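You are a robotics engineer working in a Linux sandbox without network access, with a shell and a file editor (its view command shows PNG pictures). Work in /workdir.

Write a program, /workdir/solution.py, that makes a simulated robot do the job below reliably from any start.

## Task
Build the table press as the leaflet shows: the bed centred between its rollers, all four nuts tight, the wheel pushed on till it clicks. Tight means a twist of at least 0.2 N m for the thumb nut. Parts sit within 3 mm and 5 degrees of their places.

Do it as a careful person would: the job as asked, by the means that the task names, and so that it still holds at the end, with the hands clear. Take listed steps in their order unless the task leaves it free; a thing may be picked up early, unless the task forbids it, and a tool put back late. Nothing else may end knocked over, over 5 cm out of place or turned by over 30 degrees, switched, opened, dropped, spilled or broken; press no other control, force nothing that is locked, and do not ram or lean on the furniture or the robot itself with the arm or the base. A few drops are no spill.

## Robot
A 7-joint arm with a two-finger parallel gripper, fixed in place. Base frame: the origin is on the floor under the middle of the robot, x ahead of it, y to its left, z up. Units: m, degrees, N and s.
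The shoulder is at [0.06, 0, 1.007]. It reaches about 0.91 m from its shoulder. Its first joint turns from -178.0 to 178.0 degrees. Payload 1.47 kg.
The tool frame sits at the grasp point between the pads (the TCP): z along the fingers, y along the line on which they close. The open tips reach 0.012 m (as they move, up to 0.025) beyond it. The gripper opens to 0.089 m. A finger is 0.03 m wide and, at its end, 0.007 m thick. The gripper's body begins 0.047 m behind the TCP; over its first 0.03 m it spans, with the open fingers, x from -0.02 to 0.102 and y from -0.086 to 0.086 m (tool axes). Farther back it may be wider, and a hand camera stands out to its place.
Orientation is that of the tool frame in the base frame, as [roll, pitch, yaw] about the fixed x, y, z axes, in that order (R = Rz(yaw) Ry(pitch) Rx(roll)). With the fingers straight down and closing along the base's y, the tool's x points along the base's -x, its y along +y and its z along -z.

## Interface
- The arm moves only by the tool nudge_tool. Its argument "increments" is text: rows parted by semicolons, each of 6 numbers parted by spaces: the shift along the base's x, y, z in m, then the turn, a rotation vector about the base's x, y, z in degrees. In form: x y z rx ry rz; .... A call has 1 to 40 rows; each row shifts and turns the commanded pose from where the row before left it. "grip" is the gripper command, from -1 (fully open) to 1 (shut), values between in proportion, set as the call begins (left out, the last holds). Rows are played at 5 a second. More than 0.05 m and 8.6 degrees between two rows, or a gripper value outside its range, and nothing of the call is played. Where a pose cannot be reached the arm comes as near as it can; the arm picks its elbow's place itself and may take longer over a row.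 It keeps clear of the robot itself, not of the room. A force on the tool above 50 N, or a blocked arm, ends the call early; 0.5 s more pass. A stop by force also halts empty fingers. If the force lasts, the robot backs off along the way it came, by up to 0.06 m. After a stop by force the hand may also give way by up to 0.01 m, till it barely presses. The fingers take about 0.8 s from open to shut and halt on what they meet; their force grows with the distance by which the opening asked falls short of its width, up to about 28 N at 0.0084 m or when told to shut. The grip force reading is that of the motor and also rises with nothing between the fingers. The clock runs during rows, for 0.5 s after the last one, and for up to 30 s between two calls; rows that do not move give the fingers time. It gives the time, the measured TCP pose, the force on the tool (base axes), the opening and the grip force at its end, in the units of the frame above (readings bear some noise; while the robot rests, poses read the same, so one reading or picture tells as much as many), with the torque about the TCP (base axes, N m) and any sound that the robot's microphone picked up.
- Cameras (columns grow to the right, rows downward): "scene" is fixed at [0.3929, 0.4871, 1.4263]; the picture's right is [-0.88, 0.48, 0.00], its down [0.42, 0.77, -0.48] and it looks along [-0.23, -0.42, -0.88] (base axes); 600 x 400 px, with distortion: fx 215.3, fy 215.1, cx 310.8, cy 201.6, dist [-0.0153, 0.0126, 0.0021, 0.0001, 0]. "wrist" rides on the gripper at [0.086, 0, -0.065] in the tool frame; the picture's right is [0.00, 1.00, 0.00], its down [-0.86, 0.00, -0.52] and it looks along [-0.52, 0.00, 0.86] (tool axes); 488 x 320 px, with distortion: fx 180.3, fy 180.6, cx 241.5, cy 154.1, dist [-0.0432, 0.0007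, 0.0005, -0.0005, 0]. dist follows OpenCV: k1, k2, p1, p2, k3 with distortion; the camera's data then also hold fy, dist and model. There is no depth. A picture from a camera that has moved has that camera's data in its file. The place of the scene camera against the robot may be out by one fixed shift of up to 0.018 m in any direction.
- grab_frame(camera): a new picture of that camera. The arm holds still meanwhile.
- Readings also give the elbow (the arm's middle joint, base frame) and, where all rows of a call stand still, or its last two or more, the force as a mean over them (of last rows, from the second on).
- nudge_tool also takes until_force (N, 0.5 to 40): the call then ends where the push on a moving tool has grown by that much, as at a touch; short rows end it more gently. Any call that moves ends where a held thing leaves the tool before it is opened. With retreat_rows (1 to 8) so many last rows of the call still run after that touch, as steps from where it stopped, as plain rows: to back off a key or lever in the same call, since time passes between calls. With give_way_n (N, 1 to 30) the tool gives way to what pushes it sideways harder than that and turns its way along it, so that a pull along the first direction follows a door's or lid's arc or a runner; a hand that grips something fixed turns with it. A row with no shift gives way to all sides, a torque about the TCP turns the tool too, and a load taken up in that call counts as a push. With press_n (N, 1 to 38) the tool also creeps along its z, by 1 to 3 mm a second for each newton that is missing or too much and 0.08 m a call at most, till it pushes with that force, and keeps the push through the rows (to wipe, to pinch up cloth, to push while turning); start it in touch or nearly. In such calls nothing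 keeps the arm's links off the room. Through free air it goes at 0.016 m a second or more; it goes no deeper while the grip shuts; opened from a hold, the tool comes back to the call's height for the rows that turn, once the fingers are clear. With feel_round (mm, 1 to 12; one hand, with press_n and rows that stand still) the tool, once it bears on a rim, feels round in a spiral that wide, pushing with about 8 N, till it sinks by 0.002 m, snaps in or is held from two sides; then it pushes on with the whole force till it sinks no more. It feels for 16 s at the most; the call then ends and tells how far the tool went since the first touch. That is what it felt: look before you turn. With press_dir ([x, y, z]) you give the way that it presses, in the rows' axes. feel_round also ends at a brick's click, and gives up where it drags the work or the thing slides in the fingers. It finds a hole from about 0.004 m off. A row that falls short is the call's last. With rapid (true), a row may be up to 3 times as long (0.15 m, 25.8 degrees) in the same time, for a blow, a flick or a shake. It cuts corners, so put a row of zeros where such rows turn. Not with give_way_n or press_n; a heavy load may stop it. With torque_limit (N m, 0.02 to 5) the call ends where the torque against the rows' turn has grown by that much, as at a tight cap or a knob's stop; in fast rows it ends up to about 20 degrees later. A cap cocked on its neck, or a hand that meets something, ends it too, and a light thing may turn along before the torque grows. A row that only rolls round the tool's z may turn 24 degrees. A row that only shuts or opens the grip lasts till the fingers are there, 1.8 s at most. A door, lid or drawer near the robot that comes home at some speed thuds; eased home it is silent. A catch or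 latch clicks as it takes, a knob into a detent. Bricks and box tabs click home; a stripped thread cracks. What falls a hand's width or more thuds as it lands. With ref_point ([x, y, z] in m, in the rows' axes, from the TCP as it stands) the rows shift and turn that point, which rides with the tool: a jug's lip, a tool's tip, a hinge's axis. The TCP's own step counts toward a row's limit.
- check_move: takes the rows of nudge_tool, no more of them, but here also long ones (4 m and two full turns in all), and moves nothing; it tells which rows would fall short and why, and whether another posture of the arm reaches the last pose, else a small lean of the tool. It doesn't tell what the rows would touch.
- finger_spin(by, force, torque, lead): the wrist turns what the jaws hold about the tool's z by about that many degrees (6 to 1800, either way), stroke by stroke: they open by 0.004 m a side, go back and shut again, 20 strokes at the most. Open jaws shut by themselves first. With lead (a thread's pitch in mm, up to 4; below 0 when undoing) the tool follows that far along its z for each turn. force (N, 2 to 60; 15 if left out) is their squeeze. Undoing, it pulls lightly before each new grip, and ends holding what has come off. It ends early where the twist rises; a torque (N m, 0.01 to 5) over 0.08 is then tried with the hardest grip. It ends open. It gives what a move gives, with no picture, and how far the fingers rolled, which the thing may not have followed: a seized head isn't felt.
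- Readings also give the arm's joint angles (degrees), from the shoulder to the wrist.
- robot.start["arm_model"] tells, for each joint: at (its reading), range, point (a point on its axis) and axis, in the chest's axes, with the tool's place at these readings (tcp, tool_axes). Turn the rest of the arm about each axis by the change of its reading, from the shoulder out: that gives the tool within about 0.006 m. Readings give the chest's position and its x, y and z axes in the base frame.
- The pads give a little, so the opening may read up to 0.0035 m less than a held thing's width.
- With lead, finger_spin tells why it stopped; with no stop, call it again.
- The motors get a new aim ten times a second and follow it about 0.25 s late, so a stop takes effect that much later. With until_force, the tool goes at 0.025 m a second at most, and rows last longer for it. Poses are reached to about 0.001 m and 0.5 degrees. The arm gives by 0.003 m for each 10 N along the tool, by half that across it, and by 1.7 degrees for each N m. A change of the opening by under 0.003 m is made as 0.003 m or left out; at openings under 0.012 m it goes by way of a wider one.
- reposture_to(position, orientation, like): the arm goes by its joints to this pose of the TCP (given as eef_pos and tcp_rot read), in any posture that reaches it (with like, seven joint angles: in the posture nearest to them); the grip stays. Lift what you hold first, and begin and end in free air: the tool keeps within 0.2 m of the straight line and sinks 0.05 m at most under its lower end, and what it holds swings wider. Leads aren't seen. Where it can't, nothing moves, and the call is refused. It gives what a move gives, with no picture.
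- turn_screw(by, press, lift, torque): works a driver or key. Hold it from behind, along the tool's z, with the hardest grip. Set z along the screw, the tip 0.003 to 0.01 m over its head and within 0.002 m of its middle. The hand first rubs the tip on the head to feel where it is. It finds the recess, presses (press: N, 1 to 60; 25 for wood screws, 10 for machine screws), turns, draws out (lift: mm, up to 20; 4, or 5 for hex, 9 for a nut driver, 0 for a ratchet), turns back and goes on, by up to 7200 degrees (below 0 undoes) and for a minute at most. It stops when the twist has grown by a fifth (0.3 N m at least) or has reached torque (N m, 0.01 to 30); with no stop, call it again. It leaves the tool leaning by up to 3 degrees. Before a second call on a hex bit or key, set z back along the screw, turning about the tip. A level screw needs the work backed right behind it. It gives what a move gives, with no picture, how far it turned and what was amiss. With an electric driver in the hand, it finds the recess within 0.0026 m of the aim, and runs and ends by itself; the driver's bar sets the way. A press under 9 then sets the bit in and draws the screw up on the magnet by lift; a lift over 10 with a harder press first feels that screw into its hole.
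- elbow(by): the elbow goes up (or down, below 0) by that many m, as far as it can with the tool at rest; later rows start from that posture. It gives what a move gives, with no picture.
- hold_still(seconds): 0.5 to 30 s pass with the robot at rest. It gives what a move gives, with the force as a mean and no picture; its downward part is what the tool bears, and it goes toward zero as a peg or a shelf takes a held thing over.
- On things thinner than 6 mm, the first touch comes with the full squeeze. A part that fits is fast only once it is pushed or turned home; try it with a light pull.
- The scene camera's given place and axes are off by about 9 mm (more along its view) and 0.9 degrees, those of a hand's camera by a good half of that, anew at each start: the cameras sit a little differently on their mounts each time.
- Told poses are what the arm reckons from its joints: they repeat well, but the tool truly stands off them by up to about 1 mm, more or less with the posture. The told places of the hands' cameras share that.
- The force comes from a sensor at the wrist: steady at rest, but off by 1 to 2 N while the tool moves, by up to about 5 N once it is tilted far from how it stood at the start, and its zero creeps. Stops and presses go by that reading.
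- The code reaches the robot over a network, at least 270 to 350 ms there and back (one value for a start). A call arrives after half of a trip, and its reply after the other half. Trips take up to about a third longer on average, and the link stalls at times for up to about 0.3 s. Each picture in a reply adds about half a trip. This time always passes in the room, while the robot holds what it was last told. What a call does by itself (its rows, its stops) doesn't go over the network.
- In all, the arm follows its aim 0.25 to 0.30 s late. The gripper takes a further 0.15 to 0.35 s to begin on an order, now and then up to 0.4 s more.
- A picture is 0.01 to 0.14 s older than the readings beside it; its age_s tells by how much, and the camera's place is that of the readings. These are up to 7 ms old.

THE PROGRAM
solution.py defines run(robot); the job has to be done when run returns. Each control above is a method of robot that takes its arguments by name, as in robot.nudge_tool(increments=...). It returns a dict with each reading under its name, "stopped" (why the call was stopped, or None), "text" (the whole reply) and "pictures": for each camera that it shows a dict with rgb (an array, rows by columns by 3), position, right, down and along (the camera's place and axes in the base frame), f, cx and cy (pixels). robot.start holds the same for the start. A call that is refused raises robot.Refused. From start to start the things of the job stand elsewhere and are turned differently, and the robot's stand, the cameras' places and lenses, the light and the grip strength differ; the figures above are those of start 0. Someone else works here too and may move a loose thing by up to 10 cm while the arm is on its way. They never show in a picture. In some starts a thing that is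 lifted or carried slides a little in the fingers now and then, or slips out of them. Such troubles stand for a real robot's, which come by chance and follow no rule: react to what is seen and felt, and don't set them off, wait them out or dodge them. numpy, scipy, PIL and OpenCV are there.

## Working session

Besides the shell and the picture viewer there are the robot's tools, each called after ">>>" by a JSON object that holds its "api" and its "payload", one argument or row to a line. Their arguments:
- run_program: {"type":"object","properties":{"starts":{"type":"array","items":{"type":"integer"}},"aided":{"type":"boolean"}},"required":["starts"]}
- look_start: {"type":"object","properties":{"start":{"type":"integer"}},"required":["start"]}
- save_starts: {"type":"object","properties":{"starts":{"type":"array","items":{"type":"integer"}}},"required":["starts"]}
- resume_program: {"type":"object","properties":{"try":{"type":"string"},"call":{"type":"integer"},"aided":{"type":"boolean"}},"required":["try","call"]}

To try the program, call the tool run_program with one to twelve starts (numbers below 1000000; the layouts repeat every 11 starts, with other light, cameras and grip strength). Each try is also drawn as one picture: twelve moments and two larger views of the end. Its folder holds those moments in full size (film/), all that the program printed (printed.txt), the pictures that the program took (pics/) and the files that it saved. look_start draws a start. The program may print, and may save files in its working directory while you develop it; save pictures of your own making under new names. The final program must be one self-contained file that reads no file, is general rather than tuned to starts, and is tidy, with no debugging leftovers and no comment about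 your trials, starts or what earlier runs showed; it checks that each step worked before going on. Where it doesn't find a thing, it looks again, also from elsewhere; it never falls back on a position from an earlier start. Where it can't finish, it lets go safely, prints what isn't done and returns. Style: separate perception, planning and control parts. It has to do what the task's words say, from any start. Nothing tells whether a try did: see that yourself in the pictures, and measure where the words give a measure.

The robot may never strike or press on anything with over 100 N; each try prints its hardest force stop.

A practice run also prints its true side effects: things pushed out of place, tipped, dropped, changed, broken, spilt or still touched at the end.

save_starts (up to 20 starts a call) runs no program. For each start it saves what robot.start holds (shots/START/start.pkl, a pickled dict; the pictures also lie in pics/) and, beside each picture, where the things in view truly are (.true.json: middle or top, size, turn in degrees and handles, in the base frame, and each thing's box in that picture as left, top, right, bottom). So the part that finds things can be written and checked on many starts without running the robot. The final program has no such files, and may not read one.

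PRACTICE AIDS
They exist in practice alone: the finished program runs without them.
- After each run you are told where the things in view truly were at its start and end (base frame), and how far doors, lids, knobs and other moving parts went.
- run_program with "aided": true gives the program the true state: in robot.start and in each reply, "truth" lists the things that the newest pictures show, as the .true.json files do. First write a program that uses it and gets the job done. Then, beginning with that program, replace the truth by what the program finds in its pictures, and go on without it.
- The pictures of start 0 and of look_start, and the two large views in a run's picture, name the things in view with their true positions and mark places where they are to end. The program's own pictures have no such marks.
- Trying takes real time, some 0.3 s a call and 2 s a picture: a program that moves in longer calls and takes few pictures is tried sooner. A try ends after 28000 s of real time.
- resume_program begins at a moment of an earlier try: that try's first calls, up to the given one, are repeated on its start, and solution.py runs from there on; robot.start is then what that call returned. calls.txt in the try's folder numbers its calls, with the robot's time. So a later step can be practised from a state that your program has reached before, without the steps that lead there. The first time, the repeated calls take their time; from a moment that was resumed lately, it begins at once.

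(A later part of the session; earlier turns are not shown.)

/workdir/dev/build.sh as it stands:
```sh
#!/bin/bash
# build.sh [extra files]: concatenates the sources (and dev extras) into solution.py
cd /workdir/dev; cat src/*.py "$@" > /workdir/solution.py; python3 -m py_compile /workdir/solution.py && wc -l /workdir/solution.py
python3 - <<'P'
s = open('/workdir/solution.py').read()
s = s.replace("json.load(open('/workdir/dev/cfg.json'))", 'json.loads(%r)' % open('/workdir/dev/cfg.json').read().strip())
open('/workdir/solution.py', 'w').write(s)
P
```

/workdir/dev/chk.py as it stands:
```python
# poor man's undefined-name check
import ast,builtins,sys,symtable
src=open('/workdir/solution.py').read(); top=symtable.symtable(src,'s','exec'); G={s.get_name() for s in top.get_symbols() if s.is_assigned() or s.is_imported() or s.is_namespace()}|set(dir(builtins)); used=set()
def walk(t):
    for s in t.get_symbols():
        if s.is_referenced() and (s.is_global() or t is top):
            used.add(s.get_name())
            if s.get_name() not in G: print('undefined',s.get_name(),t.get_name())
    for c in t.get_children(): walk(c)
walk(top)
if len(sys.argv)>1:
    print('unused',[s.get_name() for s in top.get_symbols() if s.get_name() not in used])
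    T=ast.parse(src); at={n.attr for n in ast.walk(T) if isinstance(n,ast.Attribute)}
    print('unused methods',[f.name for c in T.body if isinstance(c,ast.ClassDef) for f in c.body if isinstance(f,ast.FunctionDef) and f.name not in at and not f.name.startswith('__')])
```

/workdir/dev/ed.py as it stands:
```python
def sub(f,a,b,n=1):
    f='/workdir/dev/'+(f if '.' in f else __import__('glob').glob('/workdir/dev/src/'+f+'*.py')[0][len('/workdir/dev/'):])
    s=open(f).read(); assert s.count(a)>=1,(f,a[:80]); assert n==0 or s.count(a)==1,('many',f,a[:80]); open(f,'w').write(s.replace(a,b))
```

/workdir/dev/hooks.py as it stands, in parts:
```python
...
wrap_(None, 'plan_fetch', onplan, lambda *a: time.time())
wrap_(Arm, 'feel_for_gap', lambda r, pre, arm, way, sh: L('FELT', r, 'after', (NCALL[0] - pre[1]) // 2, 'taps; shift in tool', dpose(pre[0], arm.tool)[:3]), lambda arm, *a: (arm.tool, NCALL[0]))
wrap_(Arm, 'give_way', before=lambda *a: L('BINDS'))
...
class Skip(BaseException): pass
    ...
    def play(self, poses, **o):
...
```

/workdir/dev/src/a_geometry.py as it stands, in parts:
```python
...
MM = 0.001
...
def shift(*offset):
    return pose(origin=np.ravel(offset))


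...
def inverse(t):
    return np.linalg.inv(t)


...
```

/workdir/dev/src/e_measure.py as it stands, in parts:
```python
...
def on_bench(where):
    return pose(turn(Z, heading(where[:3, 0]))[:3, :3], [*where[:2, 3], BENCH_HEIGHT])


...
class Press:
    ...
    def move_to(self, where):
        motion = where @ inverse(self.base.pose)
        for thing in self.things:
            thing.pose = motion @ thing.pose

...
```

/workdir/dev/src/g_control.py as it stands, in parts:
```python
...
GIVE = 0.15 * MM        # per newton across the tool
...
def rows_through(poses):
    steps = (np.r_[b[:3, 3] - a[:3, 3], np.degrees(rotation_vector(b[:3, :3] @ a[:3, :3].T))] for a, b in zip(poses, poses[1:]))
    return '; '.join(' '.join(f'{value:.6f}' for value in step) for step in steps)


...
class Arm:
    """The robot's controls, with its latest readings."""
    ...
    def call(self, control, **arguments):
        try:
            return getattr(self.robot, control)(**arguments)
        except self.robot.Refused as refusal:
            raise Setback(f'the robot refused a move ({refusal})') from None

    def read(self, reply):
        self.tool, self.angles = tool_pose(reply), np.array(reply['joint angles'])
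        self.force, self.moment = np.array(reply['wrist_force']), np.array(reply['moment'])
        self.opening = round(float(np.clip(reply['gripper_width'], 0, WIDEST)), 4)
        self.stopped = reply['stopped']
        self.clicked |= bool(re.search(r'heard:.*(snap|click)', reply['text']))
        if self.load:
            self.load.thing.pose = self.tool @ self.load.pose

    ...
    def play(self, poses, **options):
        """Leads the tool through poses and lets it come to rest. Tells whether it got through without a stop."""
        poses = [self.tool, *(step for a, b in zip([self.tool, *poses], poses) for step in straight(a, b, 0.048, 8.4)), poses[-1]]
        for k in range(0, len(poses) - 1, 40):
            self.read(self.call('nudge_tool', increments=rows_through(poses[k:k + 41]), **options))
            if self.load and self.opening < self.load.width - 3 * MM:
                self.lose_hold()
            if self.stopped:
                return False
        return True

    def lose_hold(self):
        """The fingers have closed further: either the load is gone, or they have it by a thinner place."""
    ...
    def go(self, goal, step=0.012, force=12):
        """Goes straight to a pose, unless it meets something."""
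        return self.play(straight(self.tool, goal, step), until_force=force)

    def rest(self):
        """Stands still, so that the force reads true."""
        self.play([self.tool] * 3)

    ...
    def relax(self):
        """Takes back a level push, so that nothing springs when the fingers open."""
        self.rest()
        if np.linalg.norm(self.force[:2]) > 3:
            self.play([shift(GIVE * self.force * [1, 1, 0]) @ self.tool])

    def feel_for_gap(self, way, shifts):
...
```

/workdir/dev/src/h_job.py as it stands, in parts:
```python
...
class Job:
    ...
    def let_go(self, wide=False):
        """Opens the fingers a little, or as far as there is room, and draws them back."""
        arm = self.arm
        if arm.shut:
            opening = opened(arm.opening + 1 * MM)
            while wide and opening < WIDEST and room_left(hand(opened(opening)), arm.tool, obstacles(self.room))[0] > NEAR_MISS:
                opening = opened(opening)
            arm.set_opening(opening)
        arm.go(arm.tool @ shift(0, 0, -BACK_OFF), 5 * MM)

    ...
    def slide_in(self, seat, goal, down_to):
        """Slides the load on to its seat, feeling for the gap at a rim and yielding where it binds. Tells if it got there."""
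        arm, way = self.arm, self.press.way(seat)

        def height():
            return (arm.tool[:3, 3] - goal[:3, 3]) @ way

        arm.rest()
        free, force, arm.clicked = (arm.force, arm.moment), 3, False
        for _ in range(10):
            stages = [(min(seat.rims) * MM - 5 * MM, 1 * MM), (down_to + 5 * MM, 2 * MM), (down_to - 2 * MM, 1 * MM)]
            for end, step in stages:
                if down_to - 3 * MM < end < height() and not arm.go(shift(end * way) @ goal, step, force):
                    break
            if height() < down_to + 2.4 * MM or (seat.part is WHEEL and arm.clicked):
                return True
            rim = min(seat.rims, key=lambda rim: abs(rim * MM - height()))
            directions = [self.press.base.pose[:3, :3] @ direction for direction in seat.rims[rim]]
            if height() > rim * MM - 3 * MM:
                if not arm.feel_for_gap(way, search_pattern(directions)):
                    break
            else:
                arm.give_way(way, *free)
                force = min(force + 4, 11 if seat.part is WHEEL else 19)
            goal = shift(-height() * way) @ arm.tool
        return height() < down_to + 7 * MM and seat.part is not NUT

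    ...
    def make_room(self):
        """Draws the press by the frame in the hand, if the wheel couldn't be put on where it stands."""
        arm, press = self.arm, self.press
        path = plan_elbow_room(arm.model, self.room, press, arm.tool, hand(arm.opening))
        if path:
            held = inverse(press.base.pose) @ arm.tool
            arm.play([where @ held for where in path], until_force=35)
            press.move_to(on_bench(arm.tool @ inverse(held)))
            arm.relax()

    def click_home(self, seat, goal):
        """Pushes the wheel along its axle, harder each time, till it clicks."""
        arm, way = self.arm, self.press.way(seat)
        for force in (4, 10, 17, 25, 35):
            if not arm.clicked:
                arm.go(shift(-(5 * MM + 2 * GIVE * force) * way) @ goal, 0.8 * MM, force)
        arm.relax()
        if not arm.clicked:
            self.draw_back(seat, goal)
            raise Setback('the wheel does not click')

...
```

```bash
cd /workdir/runs; for s in 19 20 21 26; do echo "== $s"; n=$(grep -n "slid in True star" 026_start$s/log.txt | tail -1 | cut -d: -f1); sed -n "$((n-1)),$((n+9))p" 026_start$s/log.txt | sed 's/the force on the tool changed by as much as was asked.*got/TOUCH/; s/M \[[^]]*\]//; s/j3.*j7 -\?[0-9]*//' | cut -c1-190; done
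```

```text
== 19
[598]   . nudge 8 {'until_force': 3} t2452 [425.5 344.7 822.8] F [ 0.  -0.9 -0.2]  w28.0  
[598] slid in True star wheel end off goal (base axes) [ 1.37 -0.46 -0.04] ang 0.3
[599]   . nudge 11 {'until_force': 4} t2454 [427.3 346.3 822.8] F [-0.6 -1.5 -0.2]  w28.0  heard: snap | stopped in row 7: TOUCH
[600]   . nudge 4 {} t2455 [427.3 346.3 822.8] F [-0.3 -1.   0.1]  w28.0  mean force: [-0.4, -1.18, 0.0]
[601]   . nudge 1 {'grip': 0.168} t2457 [427.3 346.4 822.8] F [-0.1 -0.8  0.5]  w37.2  mean force: [-0.15, -0.89, 0.37]
[602]   . nudge 12 {'until_force': 12} t2460 [426.9 306.4 851.2] F [ 0.1 -0.8  0.5]  w37.2  
[603]   . nudge 6 {} t2462 [427.2 305.6 943.8] F [ 0.1 -0.9  0.5]  w37.2  
[604]   . repos 1 {} t2465 [427.5 306.  983.9] F [-0.1 -0.9  0.5]  w37.2  
[605]   . nudge 40 {} t2474 [380.6 332.6 923.3] F [ 0.  -0.3  0. ]  w37.2  
[606]   . nudge 26 {} t2480 [400.9 336.2 934.2] F [-0.2 -0.3 -0.4]  w37.2  
[607]   . nudge 4 {} t2481 [429.9 365.2 933.9] F [-0.1 -0.3 -0.4]  w37.2  
== 20
[646]   . nudge 8 {'until_force': 3} t2647 [345.7 384.8 824.4] F [-0.9  0.1 -1.8]  w28.1  heard: snap
[646] slid in True star wheel end off goal (base axes) [ 1.68 -0.37  0.07] ang 0.2
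[647]   . nudge 4 {} t2649 [345.7 384.9 824.5] F [-1.1 -0.3 -1.8]  w28.1  mean force: [-0.98, -0.24, -1.84]
[648]   . nudge 1 {'grip': 0.165} t2650 [346.4 384.7 824.7] F [-0.3  0.4  0.9]  w37.2  mean force: [-1.06, -0.22, 0.04]
[649]   . nudge 11 {'until_force': 12} t2653 [309.6 384.  859.9] F [-0.2  0.1  0.8]  w37.2  
[650]   . nudge 6 {} t2656 [310.2 383.6 942. ] F [-0.4  0.1  0.6]  w37.2  
[651]   . nudge 40 {} t2665 [356.7 372.  929.1] F [0.  0.1 0.9]  w37.2  
[652]   . nudge 21 {} t2670 [368.9 386.7 934.7] F [0.2 0.2 0.5]  w37.2  
[653]   . nudge 1 {'grip': -1.0} t2672 [368.9 386.7 934.8] F [0.2 0.2 0.5]  w88.8  mean force: [0.17, 0.21, 0.54]
[655]   . nudge 36 {} t2680 [357.5 397.7 934.8] F [ 0.3 -0.2  0.6]  w88.8  
[656] follow v176,177 True [ 2.77 -0.11 -1.13 -0.01 -0.04  0.24] z 739.4
== 21
[637]   . nudge 9 {'until_force': 3} t2599 [546.2 243.1 823.3] F [-0.6 -0.2 -2.1]  w27.9  
[637] slid in True star wheel end off goal (base axes) [ 1.53 -0.49  0.3 ] ang 0.4
[638]   . nudge 11 {'until_force': 4} t2601 [545.5 244.6 822.9] F [-0.8 -0.1 -3.7]  w27.9  heard: snap | stopped in row 6: TOUCH
[639]   . nudge 4 {} t2603 [545.5 244.5 823. ] F [-1.4  0.3 -3.7]  w27.9  mean force: [-1.29, 0.19, -3.77]
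[640]   . nudge 1 {'grip': 0.17} t2604 [545.3 244.7 823.8] F [-1.2  0.4 -0.2]  w37.2  mean force: [-1.4, 0.1, -1.68]
[641]   . nudge 12 {'until_force': 12} t2607 [577.3 226.7 858. ] F [-1.4  0.4 -0.3]  w37.2  
[642]   . nudge 6 {} t2610 [577.6 227.2 938.1] F [-1.2  0.3 -0.1]  w37.2  
[643]   . nudge 17 {} t2614 [562.8 259.6 938.2] F [-0.7  0.4  0.1]  w37.2  
[644]   . nudge 4 {} t2616 [563.8 260.1 911.5] F [-0.7  0.3  0.3]  w37.2  
[645]   . nudge 1 {'grip': -1.0} t2617 [563.7 260.1 911.5] F [-0.7  0.3  0.4]  w88.3  mean force: [-0.72, 0.37, 0.35]
[647]   . nudge 40 {} t2627 [555.4 225.4 909.4] F [-1.4  0.3  0. ]  w88.3  
== 26
[654]   . nudge 8 {'until_force': 3} t2641 [414.7 248.6 824.3] F [ 0.1  0.7 -0.4]  w28.1  
[654] slid in True star wheel end off goal (base axes) [ 1.76  0.13 -0.24] ang 0.2
[655]   . nudge 11 {'until_force': 4} t2643 [415.8 250.9 824.6] F [ 0.1 -0.8 -1.3]  w28.1  heard: snap | stopped in row 6: TOUCH
[656]   . nudge 4 {} t2644 [415.7 251.  824.7] F [ 0.2 -0.3 -0.9]  w28.1  mean force: [0.2, -0.32, -0.99]
[657]   . nudge 1 {'grip': 0.165} t2646 [415.3 250.9 824.6] F [0.3 0.3 0.4]  w37.2  mean force: [0.33, 0.18, -0.2]
[658]   . nudge 12 {'until_force': 12} t2649 [417.  214.4 860.2] F [0.5 0.8 0.2]  w37.2  
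[659]   . nudge 6 {} t2652 [416.6 214.4 941.5] F [0.4 0.8 0.1]  w37.2  
[660]   . nudge 40 {} t2660 [402.5 255.8 931.8] F [0.1 0.7 0. ]  w37.2  
[661]   . nudge 21 {} t2665 [414.6 273.  941.3] F [-0.1  0.7  0.1]  w37.2  
[662]   . nudge 1 {'grip': -1.0} t2667 [414.6 273.  941.3] F [-0.2  0.6  0. ]  w88.9  mean force: [-0.11, 0.63, 0.1]
[664]   . nudge 36 {} t2676 [427.9 264.  941.3] F [0.  0.7 0.2]  w88.9  
```

```bash
cd /workdir/runs; cat 0*/log.txt 0*/printed.txt 2>/dev/null | grep -o "heard:[^|]*" | sed 's/[0-9.]\+/N/g' | sort | uniq -c | sort -rn | head; for d in 0*; do for f in $d/log.txt $d/printed.txt; do [ -f $f ] && grep -H "heard: snap" $f | sed 's/the force on the tool changed by as much as was asked.*got/TOUCH/; s/M \[[^]]*\]//; s/j3.*j7 -\?[0-9]*//; s/\/log.txt//' | cut -c1-170; done; done | head -50; ls /workdir/dev
```

```text
     47 heard: thud
     29 heard: snap 
     19 heard: thud 
      2 heard: thud, thud
      1 heard: thud, thud 
      1 heard: snap
018_start0:[462]   . nudge 34 {'until_force': 3} t1439 [520.4 389.9 820.9] F [ 0.8 -0.8  0.1]  w28.0  heard: snap | stopped in row 26: TOUCH
019_start3:[491]   . nudge 11 {'until_force': 4} t1372 [487.6 414.4 829.2] F [ 1.1  0.1 -2.7]  w28.1  heard: snap | stopped in row 7: TOUCH
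019_start4:[411]   . nudge 10 {'until_force': 4} t1098 [415.2 251.4 825. ] F [ 0.  -1.8 -0.8]  w28.0  heard: snap | stopped in row 5: TOUCH
019_start5:[533]   . nudge 11 {'until_force': 4} t1509 [364.8 329.5 824.4] F [-1.2 -0.8 -2.9]  w28.1  heard: snap | stopped in row 8: TOUCH
019_start7:[474]   . nudge 11 {'until_force': 4} t1373 [449.8 358.1 826.7] F [ 0.1  0.3 -0.8]  w27.9  heard: snap | stopped in row 4: TOUCH
019_start8:[505]   . nudge 12 {'until_force': 4} t1424 [425.4 345.6 826.1] F [-0.2 -0.4 -1.3]  w28.1  heard: snap | stopped in row 5: TOUCH
019_start9:[428]   . nudge 11 {'until_force': 4} t1179 [345.7 384.7 823.5] F [-0.4  1.5  1. ]  w27.9  heard: snap | stopped in row 7: TOUCH
022_start25:[568]   . nudge 10 {'until_force': 4} t2245 [487.6 411.  825.3] F [-0.1  1.4 -1.1]  w28.0  heard: snap | stopped in row 6: TOUCH
022_start32:[564]   . nudge 10 {'until_force': 4} t2186 [544.3 243.1 820.4] F [-1.9 -2.1 -0.3]  w28.1  heard: snap | stopped in row 8: TOUCH
023_start6:[891]   . nudge 8 {'until_force': 3} t2836 [484.8 392.9 829.3] F [ 2.   1.1 -1.1]  w27.7  heard: snap | stopped in row 8: TOUCH
024_start10:[1494]   . nudge 11 {'until_force': 4} t5064 [543.9 240.9 820.8] F [ 2.9 -1.5 -2.3]  w27.9  heard: snap | stops so far: 2 | stopped in row 7: TOUCH
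024_start22:[1332]   . nudge 10 {'until_force': 4} t4574 [522.4 389.1 820.4] F [-1.1 -1.5 -1.7]  w28.1  heard: snap | stopped in row 7: TOUCH
024_start23:[1698]   . nudge 10 {'until_force': 4} t5871 [310.3 188.6 818.4] F [-2.5 -0.5  0.2]  w28.1  heard: snap | stopped in row 6: TOUCH
024_start28:[1431]   . nudge 10 {'until_force': 4} t5013 [483.7 391.5 830.8] F [ 1.   1.3 -1. ]  w28.1  heard: snap | stopped in row 6: TOUCH
025_start11:[553]   . nudge 11 {'until_force': 4} t2369 [522.2 389.4 820.7] F [ 0.8  0.4 -0.9]  w28.0  heard: snap | stopped in row 7: TOUCH
025_start12:[854]   . nudge 12 {'until_force': 4} t3085 [312.2 191.  825.3] F [-1.3 -1.9  0. ]  w27.9  heard: snap | stopped in row 8: TOUCH
025_start13:[760]   . nudge 12 {'until_force': 4} t3164 [442.5 508.7 820.2] F [-1.8  1.6  1.7]  w28.0  heard: snap | stopped in row 8: TOUCH
025_start14:[638]   . nudge 11 {'until_force': 4} t2697 [491.1 412.6 823.1] F [-0.7 -0.5 -1.9]  w27.6  heard: snap | stopped in row 6: TOUCH
025_start15:[776]   . nudge 8 {'until_force': 3} t3128 [405.  234.5 824.7] F [-0.4 -1.7 -0.4]  w28.2  heard: snap | stopped in row 6: TOUCH
025_start16:[646]   . nudge 11 {'until_force': 4} t2591 [361.6 329.  824.9] F [-1.2 -1.2 -3.2]  w28.1  heard: snap | stopped in row 6: TOUCH
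025_start17:[772]   . nudge 10 {'until_force': 4} t3123 [482.5 395.1 831.5] F [ 1.8 -1.3 -1.6]  w28.0  heard: snap | stopped in row 4: TOUCH
025_start18:[657]   . nudge 11 {'until_force': 4} t2661 [454.4 353.6 825.4] F [ 1.8  2.6 -2.2]  w27.9  heard: snap | stopped in row 6: TOUCH
026_start19:[599]   . nudge 11 {'until_force': 4} t2454 [427.3 346.3 822.8] F [-0.6 -1.5 -0.2]  w28.0  heard: snap | stopped in row 7: TOUCH
026_start20:[646]   . nudge 8 {'until_force': 3} t2647 [345.7 384.8 824.4] F [-0.9  0.1 -1.8]  w28.1  heard: snap
026_start21:[638]   . nudge 11 {'until_force': 4} t2601 [545.5 244.6 822.9] F [-0.8 -0.1 -3.7]  w27.9  heard: snap | stopped in row 6: TOUCH
026_start26:[655]   . nudge 11 {'until_force': 4} t2643 [415.8 250.9 824.6] F [ 0.1 -0.8 -1.3]  w28.1  heard: snap | stopped in row 6: TOUCH
026_start33:[658]   . nudge 12 {'until_force': 4} t2637 [525.2 386.4 823.8] F [ 1.   3.7 -2.7]  w28.0  heard: snap | stopped in row 5: TOUCH
026_start34:[517]   . nudge 10 {'until_force': 4} t2209 [308.2 188.4 817.8] F [-1.8  0.5 -2.9]  w27.9  heard: snap | stopped in row 5: TOUCH
026_start35:[717]   . nudge 10 {'until_force': 4} t3000 [442.5 509.  818.3] F [-0.8  2.4  0.3]  w27.5  heard: snap | stops so far: 1, the hardest at 50 N
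026_start36:[634]   . nudge 10 {'until_force': 4} t2586 [491.1 408.2 823.7] F [ 1.9  1.2 -0.8]  w27.6  heard: snap | stopped in row 6: TOUCH
build.sh
cam0.py
cfg.json
chk.py
col.pkl
col0.py
crop.py
dbg.py
e1.py
e10.py
e11.py
e12.py
e13.py
e14.py
e15.py
e16.py
e17.py
e18.py
e18b.py
e19.py
e2.py
e20.py
e3.py
e4.py
e5.py
e6.py
e7.py
e8.py
e9.py
ed.py
env.py
ev.sh
ex1.py
ex2.py
held.pkl
hooks.py
ims.py
kin0.py
lab0.pkl
lab1.pkl
lab10.pkl
lab2.pkl
lab3.pkl
lab4.pkl
lab5.pkl
lab6.pkl
lab7.pkl
lab8.pkl
lab9.pkl
label.py
lg.sh
lib0.py
meas.pkl
measure.py
mkviews.py
room0.pkl
room1.pkl
room10.pkl
room2.pkl
room3.pkl
room4.pkl
room5.pkl
room6.pkl
room7.pkl
room8.pkl
room9.pkl
shapes_fit.py
sheet.py
src
t1.py
t10.py
t11.py
t12.py
t13.py
t14.py
t15.py
t16.py
t17.py
t18.py
t19.py
t2.py
t20.py
t21.py
t22.py
t23.py
t24.py
t25.py
t26.py
t27.py
t28.py
t29.py
t3.py
t30.py
t31.py
t32.py
t33.py
t34.py
t35.py
t36.py
t37.py
t38.py
t39.py
t4.py
t40.py
t41.py
t42.py
t43.py
t5.py
t6.py
t7.py
t8.py
t9.py
truth.py
views.py
x1.py
x2.py
```

```bash
cd /workdir/dev; cat > x_wheel.py <<'E'
import numpy as np
def run(robot):
    np.set_printoptions(precision=2, suppress=True)
    p0 = np.array(robot.start['eef_pos']); w = robot.start['gripper_width']
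    def step(d, n=1, **k):
        rows = '; '.join(['%.5f %.5f %.5f 0 0 0' % tuple(d)] * n + ['0 0 0 0 0 0'] * 4)
        r = robot.nudge_tool(increments=rows, **k)
        h = [l for l in r['text'].split('\n') if l.startswith(('heard', 'stopped'))]
        f = np.array(r['wrist_force']); s = (np.array(r['eef_pos']) - p0) * 1e3
        print('cmd %+.1f s %+.1f F %+.1f side %.1f w %.1f' % (n * (d @ way) * 1e3, s @ way, f @ way, np.linalg.norm(f - way * (f @ way)), r['gripper_width'] * 1e3), h)
        return f @ way
    if w > 0.04:
        way = np.array([0, 0, 1.]); print('wind-up test')
        step(0 * way)
        for k in range(5): step(0.004 * way)
        return
    a = np.radians(-145); way = np.array([np.cos(a), np.sin(a), 0])
    step(0 * way)
    print('pull')
    for k in range(10):
        if step(0.001 * way) < -4: break
    print('push')
    for k in range(30):
        if step(-0.001 * way) > 24: break
    print('pull')
    for k in range(34):
        if step(0.001 * way) < -20: break
    robot.grab_frame(camera='wrist')
E
cp x_wheel.py ../solution.py
```

```text
(no output)
```

>>> {"api": "resume_program", "payload": {
  "try": "026_start35",
  "call": 80
}}

```text
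start 35: the program ran to its end; ended at 260 s after 6 calls; force stops 0; side effects: tp frame0 is still touched; picture: runs/027_start35/film.png
truly, at the start (base frame, m): press base middle [0.517, 0.425, 0.805], turned 131.0 degrees; side frame middle [0.211, 0.81, 0.785], turned 88.0 degrees; side frame middle [0.083, 0.706, 0.785], turned -164.0 degrees; bare roller middle [0.56, 0.112, 0.764], turned 45.0 degrees; felted roller middle [0.616, 0.154, 0.764], turned 45.0 degrees; press bed middle [0.282, 0.566, 0.772], turned -45.0 degrees; bearing block middle [0.63, 0.375, 0.751], turned -137.0 degrees; bridge bar middle [0.191, 0.428, 0.759], turned -115.0 degrees; bearing block middle [0.798, 0.448, 0.751], turned -42.0 degrees; bridge bar middle [0.413, 0.53, 0.761], turned 160.0 degrees; thumb nut middle [0.698, 0.285, 0.755], turned -45.0 degrees; thumb nut middle [0.645, 0.232, 0.755], turned -45.0 degrees; thumb nut middle [0.676, 0.16, 0.755], turned 129.0 degrees; thumb nut middle [0.735, 0.125, 0.755], turned -45.0 degrees; star wheel middle [0.77, 0.209, 0.765], turned -45.0 degrees; frame board middle [0.274, 0.575, 0.753], turned -45.0 degrees
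truly, at the end (base frame, m): press base middle [0.517, 0.425, 0.805], turned 131.0 degrees; side frame middle [0.556, 0.378, 0.802], turned 131.0 degrees; side frame middle [0.083, 0.706, 0.785], turned -164.0 degrees; bare roller middle [0.56, 0.112, 0.764], turned 45.0 degrees; felted roller middle [0.616, 0.154, 0.764], turned 45.0 degrees; press bed middle [0.282, 0.566, 0.772], turned -45.0 degrees; bearing block middle [0.63, 0.375, 0.751], turned -137.0 degrees; bridge bar middle [0.191, 0.428, 0.759], turned -115.0 degrees; bearing block middle [0.798, 0.448, 0.751], turned -42.0 degrees; bridge bar middle [0.413, 0.53, 0.761], turned 160.0 degrees; thumb nut middle [0.698, 0.285, 0.755], turned -45.0 degrees; thumb nut middle [0.645, 0.232, 0.755], turned -45.0 degrees; thumb nut middle [0.676, 0.16, 0.755], turned 129.0 degrees; thumb nut middle [0.735, 0.125, 0.755], turned -45.0 degrees; star wheel middle [0.77, 0.209, 0.765], turned -45.0 degrees; press leaflet middle [0.614, 0.63, 0.873], turned -43.0 degrees
wind-up test
cmd +0.0 s +0.0 F +21.9 side 6.0 w 46.4 []
cmd +4.0 s -0.2 F +17.3 side 4.8 w 46.4 []
cmd +4.0 s -0.3 F +10.0 side 1.5 w 46.4 []
cmd +4.0 s -0.4 F +4.5 side 2.6 w 46.4 []
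cmd +4.0 s -0.3 F -0.1 side 3.9 w 46.4 []
cmd +4.0 s +0.3 F -5.3 side 6.3 w 46.4 []
```

>>> {"api": "resume_program", "payload": {
  "try": "026_start20",
  "call": 646
}}

```text
start 20: the program ran to its end; ended at 2750 s after 55 calls; force stops 0; side effects: tp wheel is still touched; picture: runs/028_start20/film.png
truly, at the start (base frame, m): press base middle [0.44, 0.444, 0.805], turned -145.0 degrees; side frame middle [0.1, 0.587, 0.793], turned -39.0 degrees; side frame middle [0.108, 0.747, 0.785], turned 109.0 degrees; bare roller middle [0.513, 0.142, 0.764], turned 48.0 degrees; felted roller middle [0.568, 0.188, 0.764], turned 48.0 degrees; press bed middle [0.247, 0.602, 0.772], turned -45.0 degrees; bearing block middle [0.44, 0.266, 0.751], turned -115.0 degrees; bridge bar middle [0.214, 0.44, 0.761], turned 146.0 degrees; bearing block middle [0.643, 0.383, 0.759], turned -146.0 degrees; bridge bar middle [0.371, 0.584, 0.761], turned -45.0 degrees; thumb nut middle [0.642, 0.323, 0.755], turned -42.0 degrees; thumb nut middle [0.592, 0.267, 0.755], turned -42.0 degrees; thumb nut middle [0.636, 0.212, 0.755], turned -42.0 degrees; thumb nut middle [0.688, 0.165, 0.755], turned -42.0 degrees; star wheel middle [0.718, 0.251, 0.765], turned -42.0 degrees
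truly, at the end (base frame, m): press base middle [0.44, 0.444, 0.805], turned -145.0 degrees; side frame middle [0.491, 0.478, 0.801], turned -145.0 degrees; side frame middle [0.391, 0.41, 0.801], turned 35.0 degrees; bare roller middle [0.441, 0.444, 0.778], turned 124.0 degrees; felted roller middle [0.432, 0.438, 0.816], turned -55.0 degrees; press bed middle [0.44, 0.444, 0.806], turned -145.0 degrees; bearing block middle [0.495, 0.481, 0.834], turned -145.0 degrees; bridge bar middle [0.386, 0.407, 0.859], turned -145.0 degrees; bearing block middle [0.386, 0.406, 0.834], turned -145.0 degrees; bridge bar middle [0.494, 0.482, 0.859], turned 35.0 degrees; thumb nut middle [0.362, 0.441, 0.863], turned -141.0 degrees; thumb nut middle [0.41, 0.372, 0.863], turned -156.0 degrees; thumb nut middle [0.518, 0.447, 0.863], turned -32.0 degrees; thumb nut middle [0.47, 0.516, 0.863], turned 146.0 degrees; star wheel middle [0.342, 0.376, 0.817], turned -56.0 degrees; frame board middle [0.238, 0.61, 0.753], turned -45.0 degrees
cmd +0.0 s -0.1 F +1.0 side 1.8 w 28.1 []
pull
cmd +1.0 s -0.1 F +1.0 side 1.6 w 28.1 []
cmd +1.0 s +0.7 F -1.3 side 1.9 w 28.1 []
cmd +1.0 s +1.6 F -2.0 side 2.6 w 28.1 []
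cmd +1.0 s +1.7 F -6.0 side 3.7 w 28.1 []
push
cmd -1.0 s +1.6 F -2.7 side 1.7 w 28.1 []
cmd -1.0 s +1.6 F -0.0 side 2.3 w 28.1 []
cmd -1.0 s +0.7 F +1.0 side 1.9 w 28.1 []
cmd -1.0 s -0.1 F +1.3 side 2.6 w 28.1 []
cmd -1.0 s -0.2 F +3.9 side 1.3 w 28.1 []
cmd -1.0 s -0.3 F +5.8 side 1.4 w 28.1 []
cmd -1.0 s -0.3 F +7.9 side 1.0 w 28.1 []
cmd -1.0 s -0.3 F +9.9 side 1.0 w 28.1 []
cmd -1.0 s -0.4 F +12.8 side 1.7 w 28.1 []
cmd -1.0 s -0.3 F +15.1 side 2.3 w 28.1 []
cmd -1.0 s -0.3 F +18.2 side 3.7 w 28.1 []
cmd -1.0 s -0.3 F +20.3 side 4.3 w 28.1 []
cmd -1.0 s -0.4 F +20.2 side 4.4 w 28.1 []
cmd -1.0 s -0.5 F +23.3 side 6.0 w 28.1 []
cmd -1.0 s -0.6 F +25.4 side 6.7 w 28.1 []
pull
cmd +1.0 s -0.6 F +23.4 side 6.1 w 28.1 []
cmd +1.0 s -0.5 F +20.1 side 4.8 w 28.1 []
cmd +1.0 s -0.5 F +20.1 side 4.7 w 28.1 []
cmd +1.0 s -0.6 F +18.1 side 4.0 w 28.1 []
cmd +1.0 s -0.6 F +14.9 side 2.8 w 28.1 []
cmd +1.0 s -0.6 F +13.0 side 2.1 w 28.1 []
cmd +1.0 s -0.6 F +9.7 side 1.4 w 28.1 []
cmd +1.0 s -0.6 F +7.7 side 0.9 w 28.1 []
cmd +1.0 s -0.6 F +5.7 side 0.9 w 28.1 []
cmd +1.0 s -0.6 F +2.6 side 2.3 w 28.1 []
cmd +1.0 s -0.6 F +0.3 side 2.5 w 28.1 []
cmd +1.0 s -0.0 F -0.6 side 2.6 w 28.1 []
cmd +1.0 s +1.3 F -0.6 side 2.9 w 28.1 []
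cmd +1.0 s +1.3 F -2.7 side 3.0 w 28.1 []
cmd +1.0 s +1.3 F -5.7 side 4.1 w 28.1 []
cmd +1.0 s +1.4 F -7.7 side 4.6 w 28.1 []
cmd +1.0 s +1.4 F -9.8 side 5.1 w 28.1 []
cmd +1.0 s +1.4 F -12.8 side 6.5 w 28.1 []
cmd +1.0 s +1.5 F -14.0 side 5.4 w 28.1 []
cmd +1.0 s +1.5 F -13.8 side 5.2 w 28.1 []
cmd +1.0 s +1.7 F -16.9 side 6.6 w 28.1 []
cmd +1.0 s +1.7 F -18.9 side 7.2 w 28.1 []
cmd +1.0 s +11.4 F +0.4 side 1.3 w 28.1 ['heard: pop']
cmd +1.0 s +12.6 F +0.0 side 0.7 w 28.1 []
cmd +1.0 s +13.6 F +0.2 side 1.7 w 28.1 []
cmd +1.0 s +14.2 F +0.0 side 0.8 w 28.1 []
cmd +1.0 s +15.6 F +0.1 side 0.6 w 28.1 []
cmd +1.0 s +16.6 F +0.4 side 1.6 w 28.1 []
cmd +1.0 s +17.9 F -0.0 side 0.5 w 28.1 []
cmd +1.0 s +18.7 F -0.0 side 0.4 w 28.1 []
cmd +1.0 s +19.4 F -0.0 side 0.3 w 28.1 []
cmd +1.0 s +20.6 F +0.0 side 0.6 w 28.1 []
cmd +1.0 s +21.5 F -0.0 side 0.2 w 28.1 []
cmd +1.0 s +22.5 F -0.2 side 0.6 w 28.1 []
```

```bash
cd /workdir/dev
python3 - <<'E'
from ed import sub
sub('g_', """        self.stopped = reply['stopped']
""", """        self.stopped = reply['stopped']
        self.ahead = 0 * Z      # how far the arm's aim has run ahead of a tool that is blocked
""")
sub('g_', """            self.read(self.call('nudge_tool', increments=rows_through(poses[k:k + 41]), **options))
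            if self.load""", """            rows = poses[k:k + 41]
            aim = self.ahead + (self.tool + rows[-1] - rows[0])[:3, 3]
            self.read(self.call('nudge_tool', increments=rows_through(rows), **options))
            if self.load""")
sub('g_', """            if self.stopped:
                return False
        return True
""", """            if self.stopped:
                return False
            self.ahead = aim - self.tool[:3, 3]
        return True
""")
sub('g_', '''        """Takes back a level push, so that nothing springs when the fingers open."""
        self.rest()
        if np.linalg.norm(self.force[:2]) > 3:
            self.play([shift(GIVE * self.force * [1, 1, 0]) @ self.tool])
''', '''        """Takes back what is left of a push, so that nothing springs."""
        if np.linalg.norm(self.ahead) > 2 * MM:
            self.play([shift(-self.ahead) @ self.tool])
''')
sub('h_', """        if arm.shut:
            opening = opened""", """        arm.relax()
        if arm.shut:
            opening = opened""")
sub('h_', """        arm, way = self.arm, self.press.way(seat)
        arm.go(shift((seat.entry + 0.009""", """        arm, way = self.arm, self.press.way(seat)
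        arm.relax()
        arm.go(shift((seat.entry + 0.009""")
sub('h_', """            press.move_to(on_bench(arm.tool @ inverse(held)))
            arm.relax()
""", """            arm.relax()
            press.move_to(on_bench(arm.tool @ inverse(held)))
""")
sub('h_', """0.8 * MM, force)
        arm.relax()
        if not arm.clicked:""", """0.8 * MM, force)
        if not arm.clicked:""")
E
./build.sh hooks.py; python3 chk.py
for s in 19 20 21 26 33 34 35 36; do echo "== $s"; grep -E "FELT|BINDS|slid in|SLID" ../runs/026_start$s/log.txt | sed 's/end off goal (base axes)//; s/shift in tool//; s/slid in //' | awk '/BINDS/{b++;next} /FELT/{f=f" F"$3$5;next} /SLID/{s=s" SLID";next} {printf "%s %s%s%s%s; ", $4, ($2=="True"?"":"FAIL"), (b?" B"b:""), f, s; b=0;f="";s=""} END{print ""}'; done
```

```text
2692 /workdir/solution.py
== 19
frame ; frame  B2; roller ; [-0.37 ; roller ; block ; block  FTrue1; bar ; bar ; nut ; nut ; nut ; nut  FTrue1; wheel ; 
== 20
frame ; frame ; roller ; [  FTrue1; roller ; block ; block ; bar ; bar ; nut ; nut ; nut ; nut ; wheel ; 
== 21
frame  B4; frame ; roller ; [-0.63 ; roller ; block  FTrue2; block  B4; bar  B3; bar ; nut ; nut ; nut ; nut ; wheel ; 
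== 26
frame  B1 SLID; frame  B3; roller ; [  SLID; roller ; block  FTrue1; block ; bar  FTrue1; bar ; nut ; nut ; nut ; nut ; wheel ; 
== 33
frame  B3 SLID; frame ; roller  FTrue1; [  FTrue1; roller ; block ; block ; bar ; bar  B4; nut ; nut ; nut ; nut ; wheel  B1; 
== 34
frame ; frame ; roller ; [-0.36 ; roller ; block ; block ; bar ; bar ; nut ; nut ; nut ; nut ; wheel ; 
== 35
frame  B5; frame ; roller ; [ ; roller ; block  SLID; block ; bar ; bar  B1; nut ; nut ; nut ; nut ; wheel  SLID; 
== 36
frame  B1; frame  B5; roller  B1 FTrue3; [-0.17 ; roller  B1; block ; block ; bar ; bar  B3; nut ; nut ; nut ; nut ; wheel ; 
```

```bash
cd /workdir/dev; for s in 8 9 10 2 22 23 28 25; do f=../runs/024_start$s/log.txt; echo "== $s drops $(grep -c 'NOTE DROP' $f)"; grep -E "NOTE DROP|GAVE UP" $f | grep -B1 "GAVE UP" | cut -c1-150; grep SETBACK $f | sed 's/.*SETBACK //' | grep -v "slipped out" | sort | uniq -c | sort -rn | head -6; done
```

```text
== 8 drops 11
[396] NOTE DROP felted roller at [498. 224. 852.] in base [149. 143. 113.]
[468] NOTE GAVE UP 4 felted roller
--
[655] NOTE DROP bearing block at [533. 122. 781.] in base [199. 238.  41.]
[818] NOTE GAVE UP 6 bearing block
      4 the thumb nut is not to be seen on its seat
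      4 the bearing block is not to be seen on its seat
      3 no grasp suits the felted roller
      2 no clear way for the hand
      2 4 tries in a row have failed
      1 the thumb nut does not come within reach
== 9 drops 11
[275] NOTE DROP bare roller at [520. 167. 806.] in base [ 93. 274.  66.]
[343] NOTE GAVE UP 2 bare roller
[360] NOTE DROP bed at [368. 506. 902.] in base [ 25. -91. 162.]
[479] NOTE GAVE UP 4 felted roller
[500] NOTE DROP bearing block at [503. 307. 840.] in base [ 27. 149. 100.]
[621] NOTE GAVE UP 5 bearing block
[695] NOTE DROP bearing block at [679.  74. 780.] in base [ 16. 441.  41.]
[700] NOTE GAVE UP 6 bearing block
      4 no grasp suits the felted roller
      4 4 tries in a row have failed
      3 the bearing block is not to be seen on its seat
      3 no grasp suits the bare roller
      2 no grasp suits the bearing block
      2 no clear way for the hand
== 10 drops 13
[766] NOTE DROP bridge bar at [337. 363. 852.] in base [-122.  -56.  113.]
[931] NOTE GAVE UP 8 bridge bar
      5 no grasp suits the bridge bar
      2 the fingers met something beside the bare roller
      1 the star wheel is not to be seen on its seat
      1 the robot refused a move (it found no way there; nothing moved)
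      1 4 tries in a row have failed
== 2 drops 14
[1311] NOTE DROP star wheel at [330. 450. 829.] in base [143. 120.  89.]
[1840] NOTE GAVE UP 13 star wheel
      3 the robot refused a move (it found no way there; nothing moved)
      2 the star wheel does not go on to its seat
      1 the wheel does not click
      1 4 tries in a row have failed
== 22 drops 14
== 23 drops 13
[737] NOTE DROP bridge bar at [282. 233. 897.] in base [ 97. -48. 157.]
[827] NOTE GAVE UP 8 bridge bar
      3 no grasp suits the bridge bar
      2 the thumb nut is not to be seen on its seat
      1 4 tries in a row have failed
== 28 drops 11
      2 the hand met something on its way
      1 the press has been moved
== 25 drops 13
[1193] NOTE DROP star wheel at [514. 423. 852.] in base [128. -16. 112.]
[1537] NOTE GAVE UP 13 star wheel
      7 no clear way for the hand
      2 the star wheel is not to be found
      1 the star wheel is not to be seen on its seat
      1 4 tries in a row have failed
```

```bash
cd /workdir/dev; for r in 025_start12 025_start13 025_start15 025_start16 026_start20 026_start21 026_start26 026_start33 026_start35 026_start36; do echo "== $r"; grep -B1 -A0 "SETBACK.*slipped" ../runs/$r/log.txt | grep nudge | sed 's/F \[.*w/w/' | cut -c1-110; grep SEARCHED ../runs/$r/log.txt | cut -c1-130; done; cat env.py
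```

```text
== 025_start12
[762]   . nudge 4 {} t2750 [293.3 169.6 837.3] w0.0 j3 28 j7 96 mean force: [-0.33, 0.1, 1.46]
[791] SEARCHED star wheel -> star wheel [250.44 236.78 757.37] up [-0. -0. -1.] score 0.50 
== 025_start13
[249]   . nudge 4 {} t803 [558.7 269.8 802.2] w0.0 j3 -1 j7 62 mean force: [0.83, -0.61, 0.11]
[489]   . nudge 4 {} t1664 [229.7 459.3 801.3] w0.0 j3 4 j7 -46 mean force: [0.51, -1.02, 0.82]
[671]   . nudge 4 {} t2709 [643.2 230.3 796.1] w0.0 j3 14 j7 -38 mean force: [-0.23, -0.61, 0.58]
[273] SEARCHED bearing block -> bearing block [554.53 302.7  750.94] up [ 0.  0. -1.] score 0.58 
[510] SEARCHED bridge bar -> bridge bar [232.77 462.26 760.31] up [-0.  0.  1.] score 0.60 
[695] SEARCHED thumb nut -> thumb nut [649.04 222.08 756.03] up [-0.  0.  1.] score 0.71 
== 025_start15
[307]   . nudge 4 {} t1047 [629.2 316.8 807.6] w0.0 j3 3 j7 69 mean force: [0.29, 0.13, -0.2]
[623]   . nudge 4 {} t2333 [651.4 138.  800.7] w0.0 j3 -15 j7 46 mean force: [0.27, 0.35, -0.15]
[295] SEARCHED bearing block -> bearing block [639.67 279.77 758.86] up [ 0. -0.  1.] score 0.42 
[332] SEARCHED bearing block -> bearing block [631.36 301.71 758.97] up [0. 0. 1.] score 0.45 
[646] SEARCHED thumb nut -> thumb nut [652.25 138.75 755.59] up [ 0. -0.  1.] score 0.57 
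== 025_start16
[589]   . nudge 4 {} t2406 [507.3 219.6 866.9] w0.0 j3 -21 j7 26 mean force: [-1.0, -0.95, -0.35]
[613] SEARCHED star wheel -> star wheel [583.41 135.56 770.05] up [-0.    0.18  0.98] score 0.57 
== 026_start20
[476]   . nudge 4 {} t1779 [636.4 210.6 806.3] w0.0 j3 20 j7 -57 mean force: [-0.09, -0.13, -0.07]
[522]   . nudge 4 {} t1941 [635.  210.8 807.2] w0.0 j3 -3 j7 -48 mean force: [-0.08, -0.15, 0.09]
[499] SEARCHED thumb nut -> thumb nut [635.46 210.42 755.69] up [-0. -0.  1.] score 0.61 
[545] SEARCHED thumb nut -> thumb nut [635.32 209.01 755.68] up [-0. -0.  1.] score 0.65 
== 026_start21
[572]   . nudge 4 {} t2385 [592.4 201.1 826.7] w0.0 j3 30 j7 64 mean force: [-0.94, 0.51, -0.08]
[602] SEARCHED star wheel -> star wheel [544.34 212.69 760.92] up [ 0.   -0.12  0.99] score 0.53 
== 026_start26
[309]   . nudge 4 {} t940 [819.4 326.2 799.1] w0.0 j3 9 j7 -14 mean force: [-0.08, 0.19, 0.07]
[566]   . nudge 4 {} t2194 [645.7 144.7 797.7] w0.0 j3 -12 j7 66 mean force: [-0.32, 0.5, 0.18]
[332] SEARCHED bearing block -> bearing block [825.19 332.62 750.98] up [ 0. -0.  1.] score 0.45 
[587] SEARCHED thumb nut -> thumb nut [656.64 133.95 755.23] up [-0.  0.  1.] score 0.56 
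== 026_start33
[418]   . nudge 4 {} t1276 [601.8 279.8 808.5] w0.0 j3 -8 j7 72 mean force: [-0.38, 0.27, -0.95]
[595]   . nudge 4 {} t2441 [660.4 214.7 811.3] w0.0 j3 5 j7 109 mean force: [0.04, 0.53, -1.46]
[439] SEARCHED thumb nut -> thumb nut [599.91 276.69 755.65] up [-0. -0.  1.] score 0.74 
[618] SEARCHED star wheel -> star wheel [665.55 200.82 764.58] up [-0.  0.  1.] score 0.54 
== 026_start35
[335]   . nudge 4 {} t1098 [659.  305.9 804.6] w0.0 j3 8 j7 -82 mean force: [0.7, -0.07, -0.55] | stops so far
[381]   . nudge 4 {} t1263 [623.7 299.8 806.6] w0.0 j3 -7 j7 -40 mean force: [0.53, 0.2, 0.28] | stops so far:
[529]   . nudge 4 {} t1746 [698.6 284.6 800.9] w0.0 j3 -21 j7 83 mean force: [0.06, -0.1, 0.26] | stops so far
[356] SEARCHED bearing block -> bearing block [651.46 330.01 759.23] up [ 0. -0.  1.] score 0.59 
[402] SEARCHED bearing block -> bearing block [633.87 310.23 759.33] up [ 0. -0.  1.] score 0.60 
[550] SEARCHED thumb nut -> thumb nut [698.25 285.84 756.11] up [-0.  0.  1.] score 0.72 
== 026_start36
[543]   . nudge 4 {} t2121 [656.7 131.9 796.9] w0.0 j3 -22 j7 38 mean force: [0.77, 0.37, 0.29]
[565] SEARCHED thumb nut -> thumb nut [667.8  119.82 755.5 ] up [-0. -0.  1.] score 0.72 
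import glob,os
os.environ.setdefault('OMP_NUM_THREADS','1'); os.environ.setdefault('OPENBLAS_NUM_THREADS','1')
for f in sorted(glob.glob('/workdir/dev/src/*.py'))+['/workdir/dev/dbg.py']: exec(compile(open(f).read(),f,'exec'))
cv2.setNumThreads(1)
NAMES={'press base':BASE,'side frame':FRAME,'bare roller':BARE_ROLLER,'felted roller':FELTED_ROLLER,'press bed':BED,'bearing block':BLOCK,'bridge bar':BAR,'thumb nut':NUT,'star wheel':WHEEL,'roller board':BOARD,'frame board':BOARD,'press leaflet':LEAFLET}
def oldview(p,m,w=WIDEST): return View(p,m,(camera_pose(p)@inverse(m.told))[:3,3],w)
def survey_set(s):
    m=Mount(told_mount(startof(s))); V=[oldview(loadpic(f),m) for f in wristfiles(f'009_start{s}')]
    return m,V,[t for t in json.load(open(f'/workdir/runs/009_start{s}/truth.json')) if t['name'] in NAMES]
PARTS={p.name:p for p in NAMES.values()}
def room_of(s):
    m,V,th=survey_set(s); m.place,m.neutral,bench,L=pickle.load(open(f'/workdir/dev/room{s}.pkl','rb'))
    K=Room(V[1:10]); K.things=[Thing(PARTS[n],T) for n,T in L]; return m,V,th,K
ALLP = [LEAFLET, BASE, BOARD, BED, FRAME, WHEEL, FELTED_ROLLER, BARE_ROLLER, BAR, NUT, BLOCK]
def part_of(k): return ALLP[k] if isinstance(k,int) else Part('clutter',Shape([box(*(np.array(k[:2])*2e3),(0,70))],spacing=20),{})
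class Run:
    def __init__(s,name):
        s.dir=(glob.glob(f'/workdir/runs/{name}') or glob.glob(f'/workdir/runs/{name}*'))[0]; s.meta,s.events=pickle.load(open(s.dir+'/views.pkl','rb'))
        s.files=sorted(glob.glob(s.dir+'/pics/*wrist.png'),key=lambda f:int(os.path.basename(f).split('_')[0]))[-len(s.meta):]
    def view(s,i,mount=None):
        d=s.meta[i]
        if mount is None: mount=Mount(d['mount'][0]); mount.place=d['mount'][1].copy(); mount.neutral=d['mount'][2]
        v=View(loadpic(s.files[i]),mount,d['pos'],d['opening'],ALLP[d['load'][0]].shape.solids.at(d['load'][1]) if d['load'] else Solids()); v.index=i; return v
    def room(s,i):
        K=Room.__new__(Room); K.clutter=Solids(); K.things=[Thing(part_of(k),T,c) for k,T,c in s.meta[i]['things']]
        st=sorted(glob.glob(s.dir+'/state*.pkl'))
        if st: K.cells,K.bare,cl=pickle.load(open(st[0],'rb'))['room']; K.inland=inland(K.bare); K.clutter=Solids(**cl) if isinstance(cl,dict) else Solids()
        return K
    def show(s,idx,kinds=None,size=380,cols=4):
        ims=[]
        for i in idx:
            es=[e for e in s.events if i in e[1] and (not kinds or e[0] in kinds)]
            order={'held':0,'refine':1,'rec':0,'still':0,'follow':2}; es.sort(key=lambda e:order[e[0]])
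            items=[(ALLP[k].shape,T) for e in es for k,T in e[2]] or [(BASE.shape,shift(9,9,9))]
            ims.append(overlay(s.view(i),items,size,label=f'v{i} '+(es[0][0] if es else '')))
        sheet(ims,cols=min(cols,len(ims)))
def arm_of(s):
    st=startof(s); return Kinematics(st['arm_model'],pose(np.transpose(st['chest axes']),st['chest position']),pose(Rotation.from_euler('xyz',st['tcp_rot'],degrees=True).as_matrix(),st['eef_pos']),np.sign(st['pictures']['scene']['position'][1]))
def true_room(s):
    m,V,th,K=room_of(s); K.things=[x for x in K.things if x.part not in (BLOCK,NUT)]
    for t in th:
        if t['name']=='bearing block': K.things.append(Thing(BLOCK,shift(t['centre'])@turn(Z,t['yaw'])@turn(X,t['tilt'])@shift(0,0,-0.011)))
        if t['name']=='thumb nut': K.things.append(Thing(NUT,shift(t['centre'])@shift(0,0,-0.007)))
    return m,K
def built(K,n):
    P=Press(K.all(BASE)[0])
    for seat in SEATS[:n]:
        x=min((t for t in K.all(seat.part) if t not in P.things),key=lambda t:np.linalg.norm(t.middle-P.base.middle)); x.pose=P.target(seat); P.fitted[seat]=x
    return P
def tinfo(arm,t):
    if t is None: return 'NONE'
    q,a=arm.solve([t.source@t.grasp,t.target@t.grasp])
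    return 'c%.1f w%.0f %s lean %.0f/%.0f j4 %.0f/%.0f j5 %.0f/%.0f j6 %.0f/%.0f j7 %.0f/%.0f'%(t.cost,t.hold.width*1e3,(carry(t.grasp,[0,0,tip_reach(t.hold.width)])*1e3).round().astype(int),*[angle_of((T@t.grasp)[:3,2],-Z) for T in (t.source,t.target)],*q[:,3:].T.ravel())
def state(run,k):
    R=Run(run); s=pickle.load(open(R.dir+'/state%d.pkl'%k,'rb')); arm=Kinematics.__new__(Kinematics); vars(arm).update(s['model'])
    K=Room.__new__(Room); K.cells,K.bare,cl=s['room']; K.inland=inland(K.bare); K.clutter=Solids(**cl) if isinstance(cl,dict) else Solids(); K.things=[Thing(part_of(k),T,c) for k,T,c in s['things']]
    P=Press(K.all(BASE)[0]); P.fitted={SEATS[k]:K.things[i] for k,i in s['fitted'].items()}; m=Mount(np.eye(4)); vars(m).update(s['mount']); return R,arm,K,P,m
```

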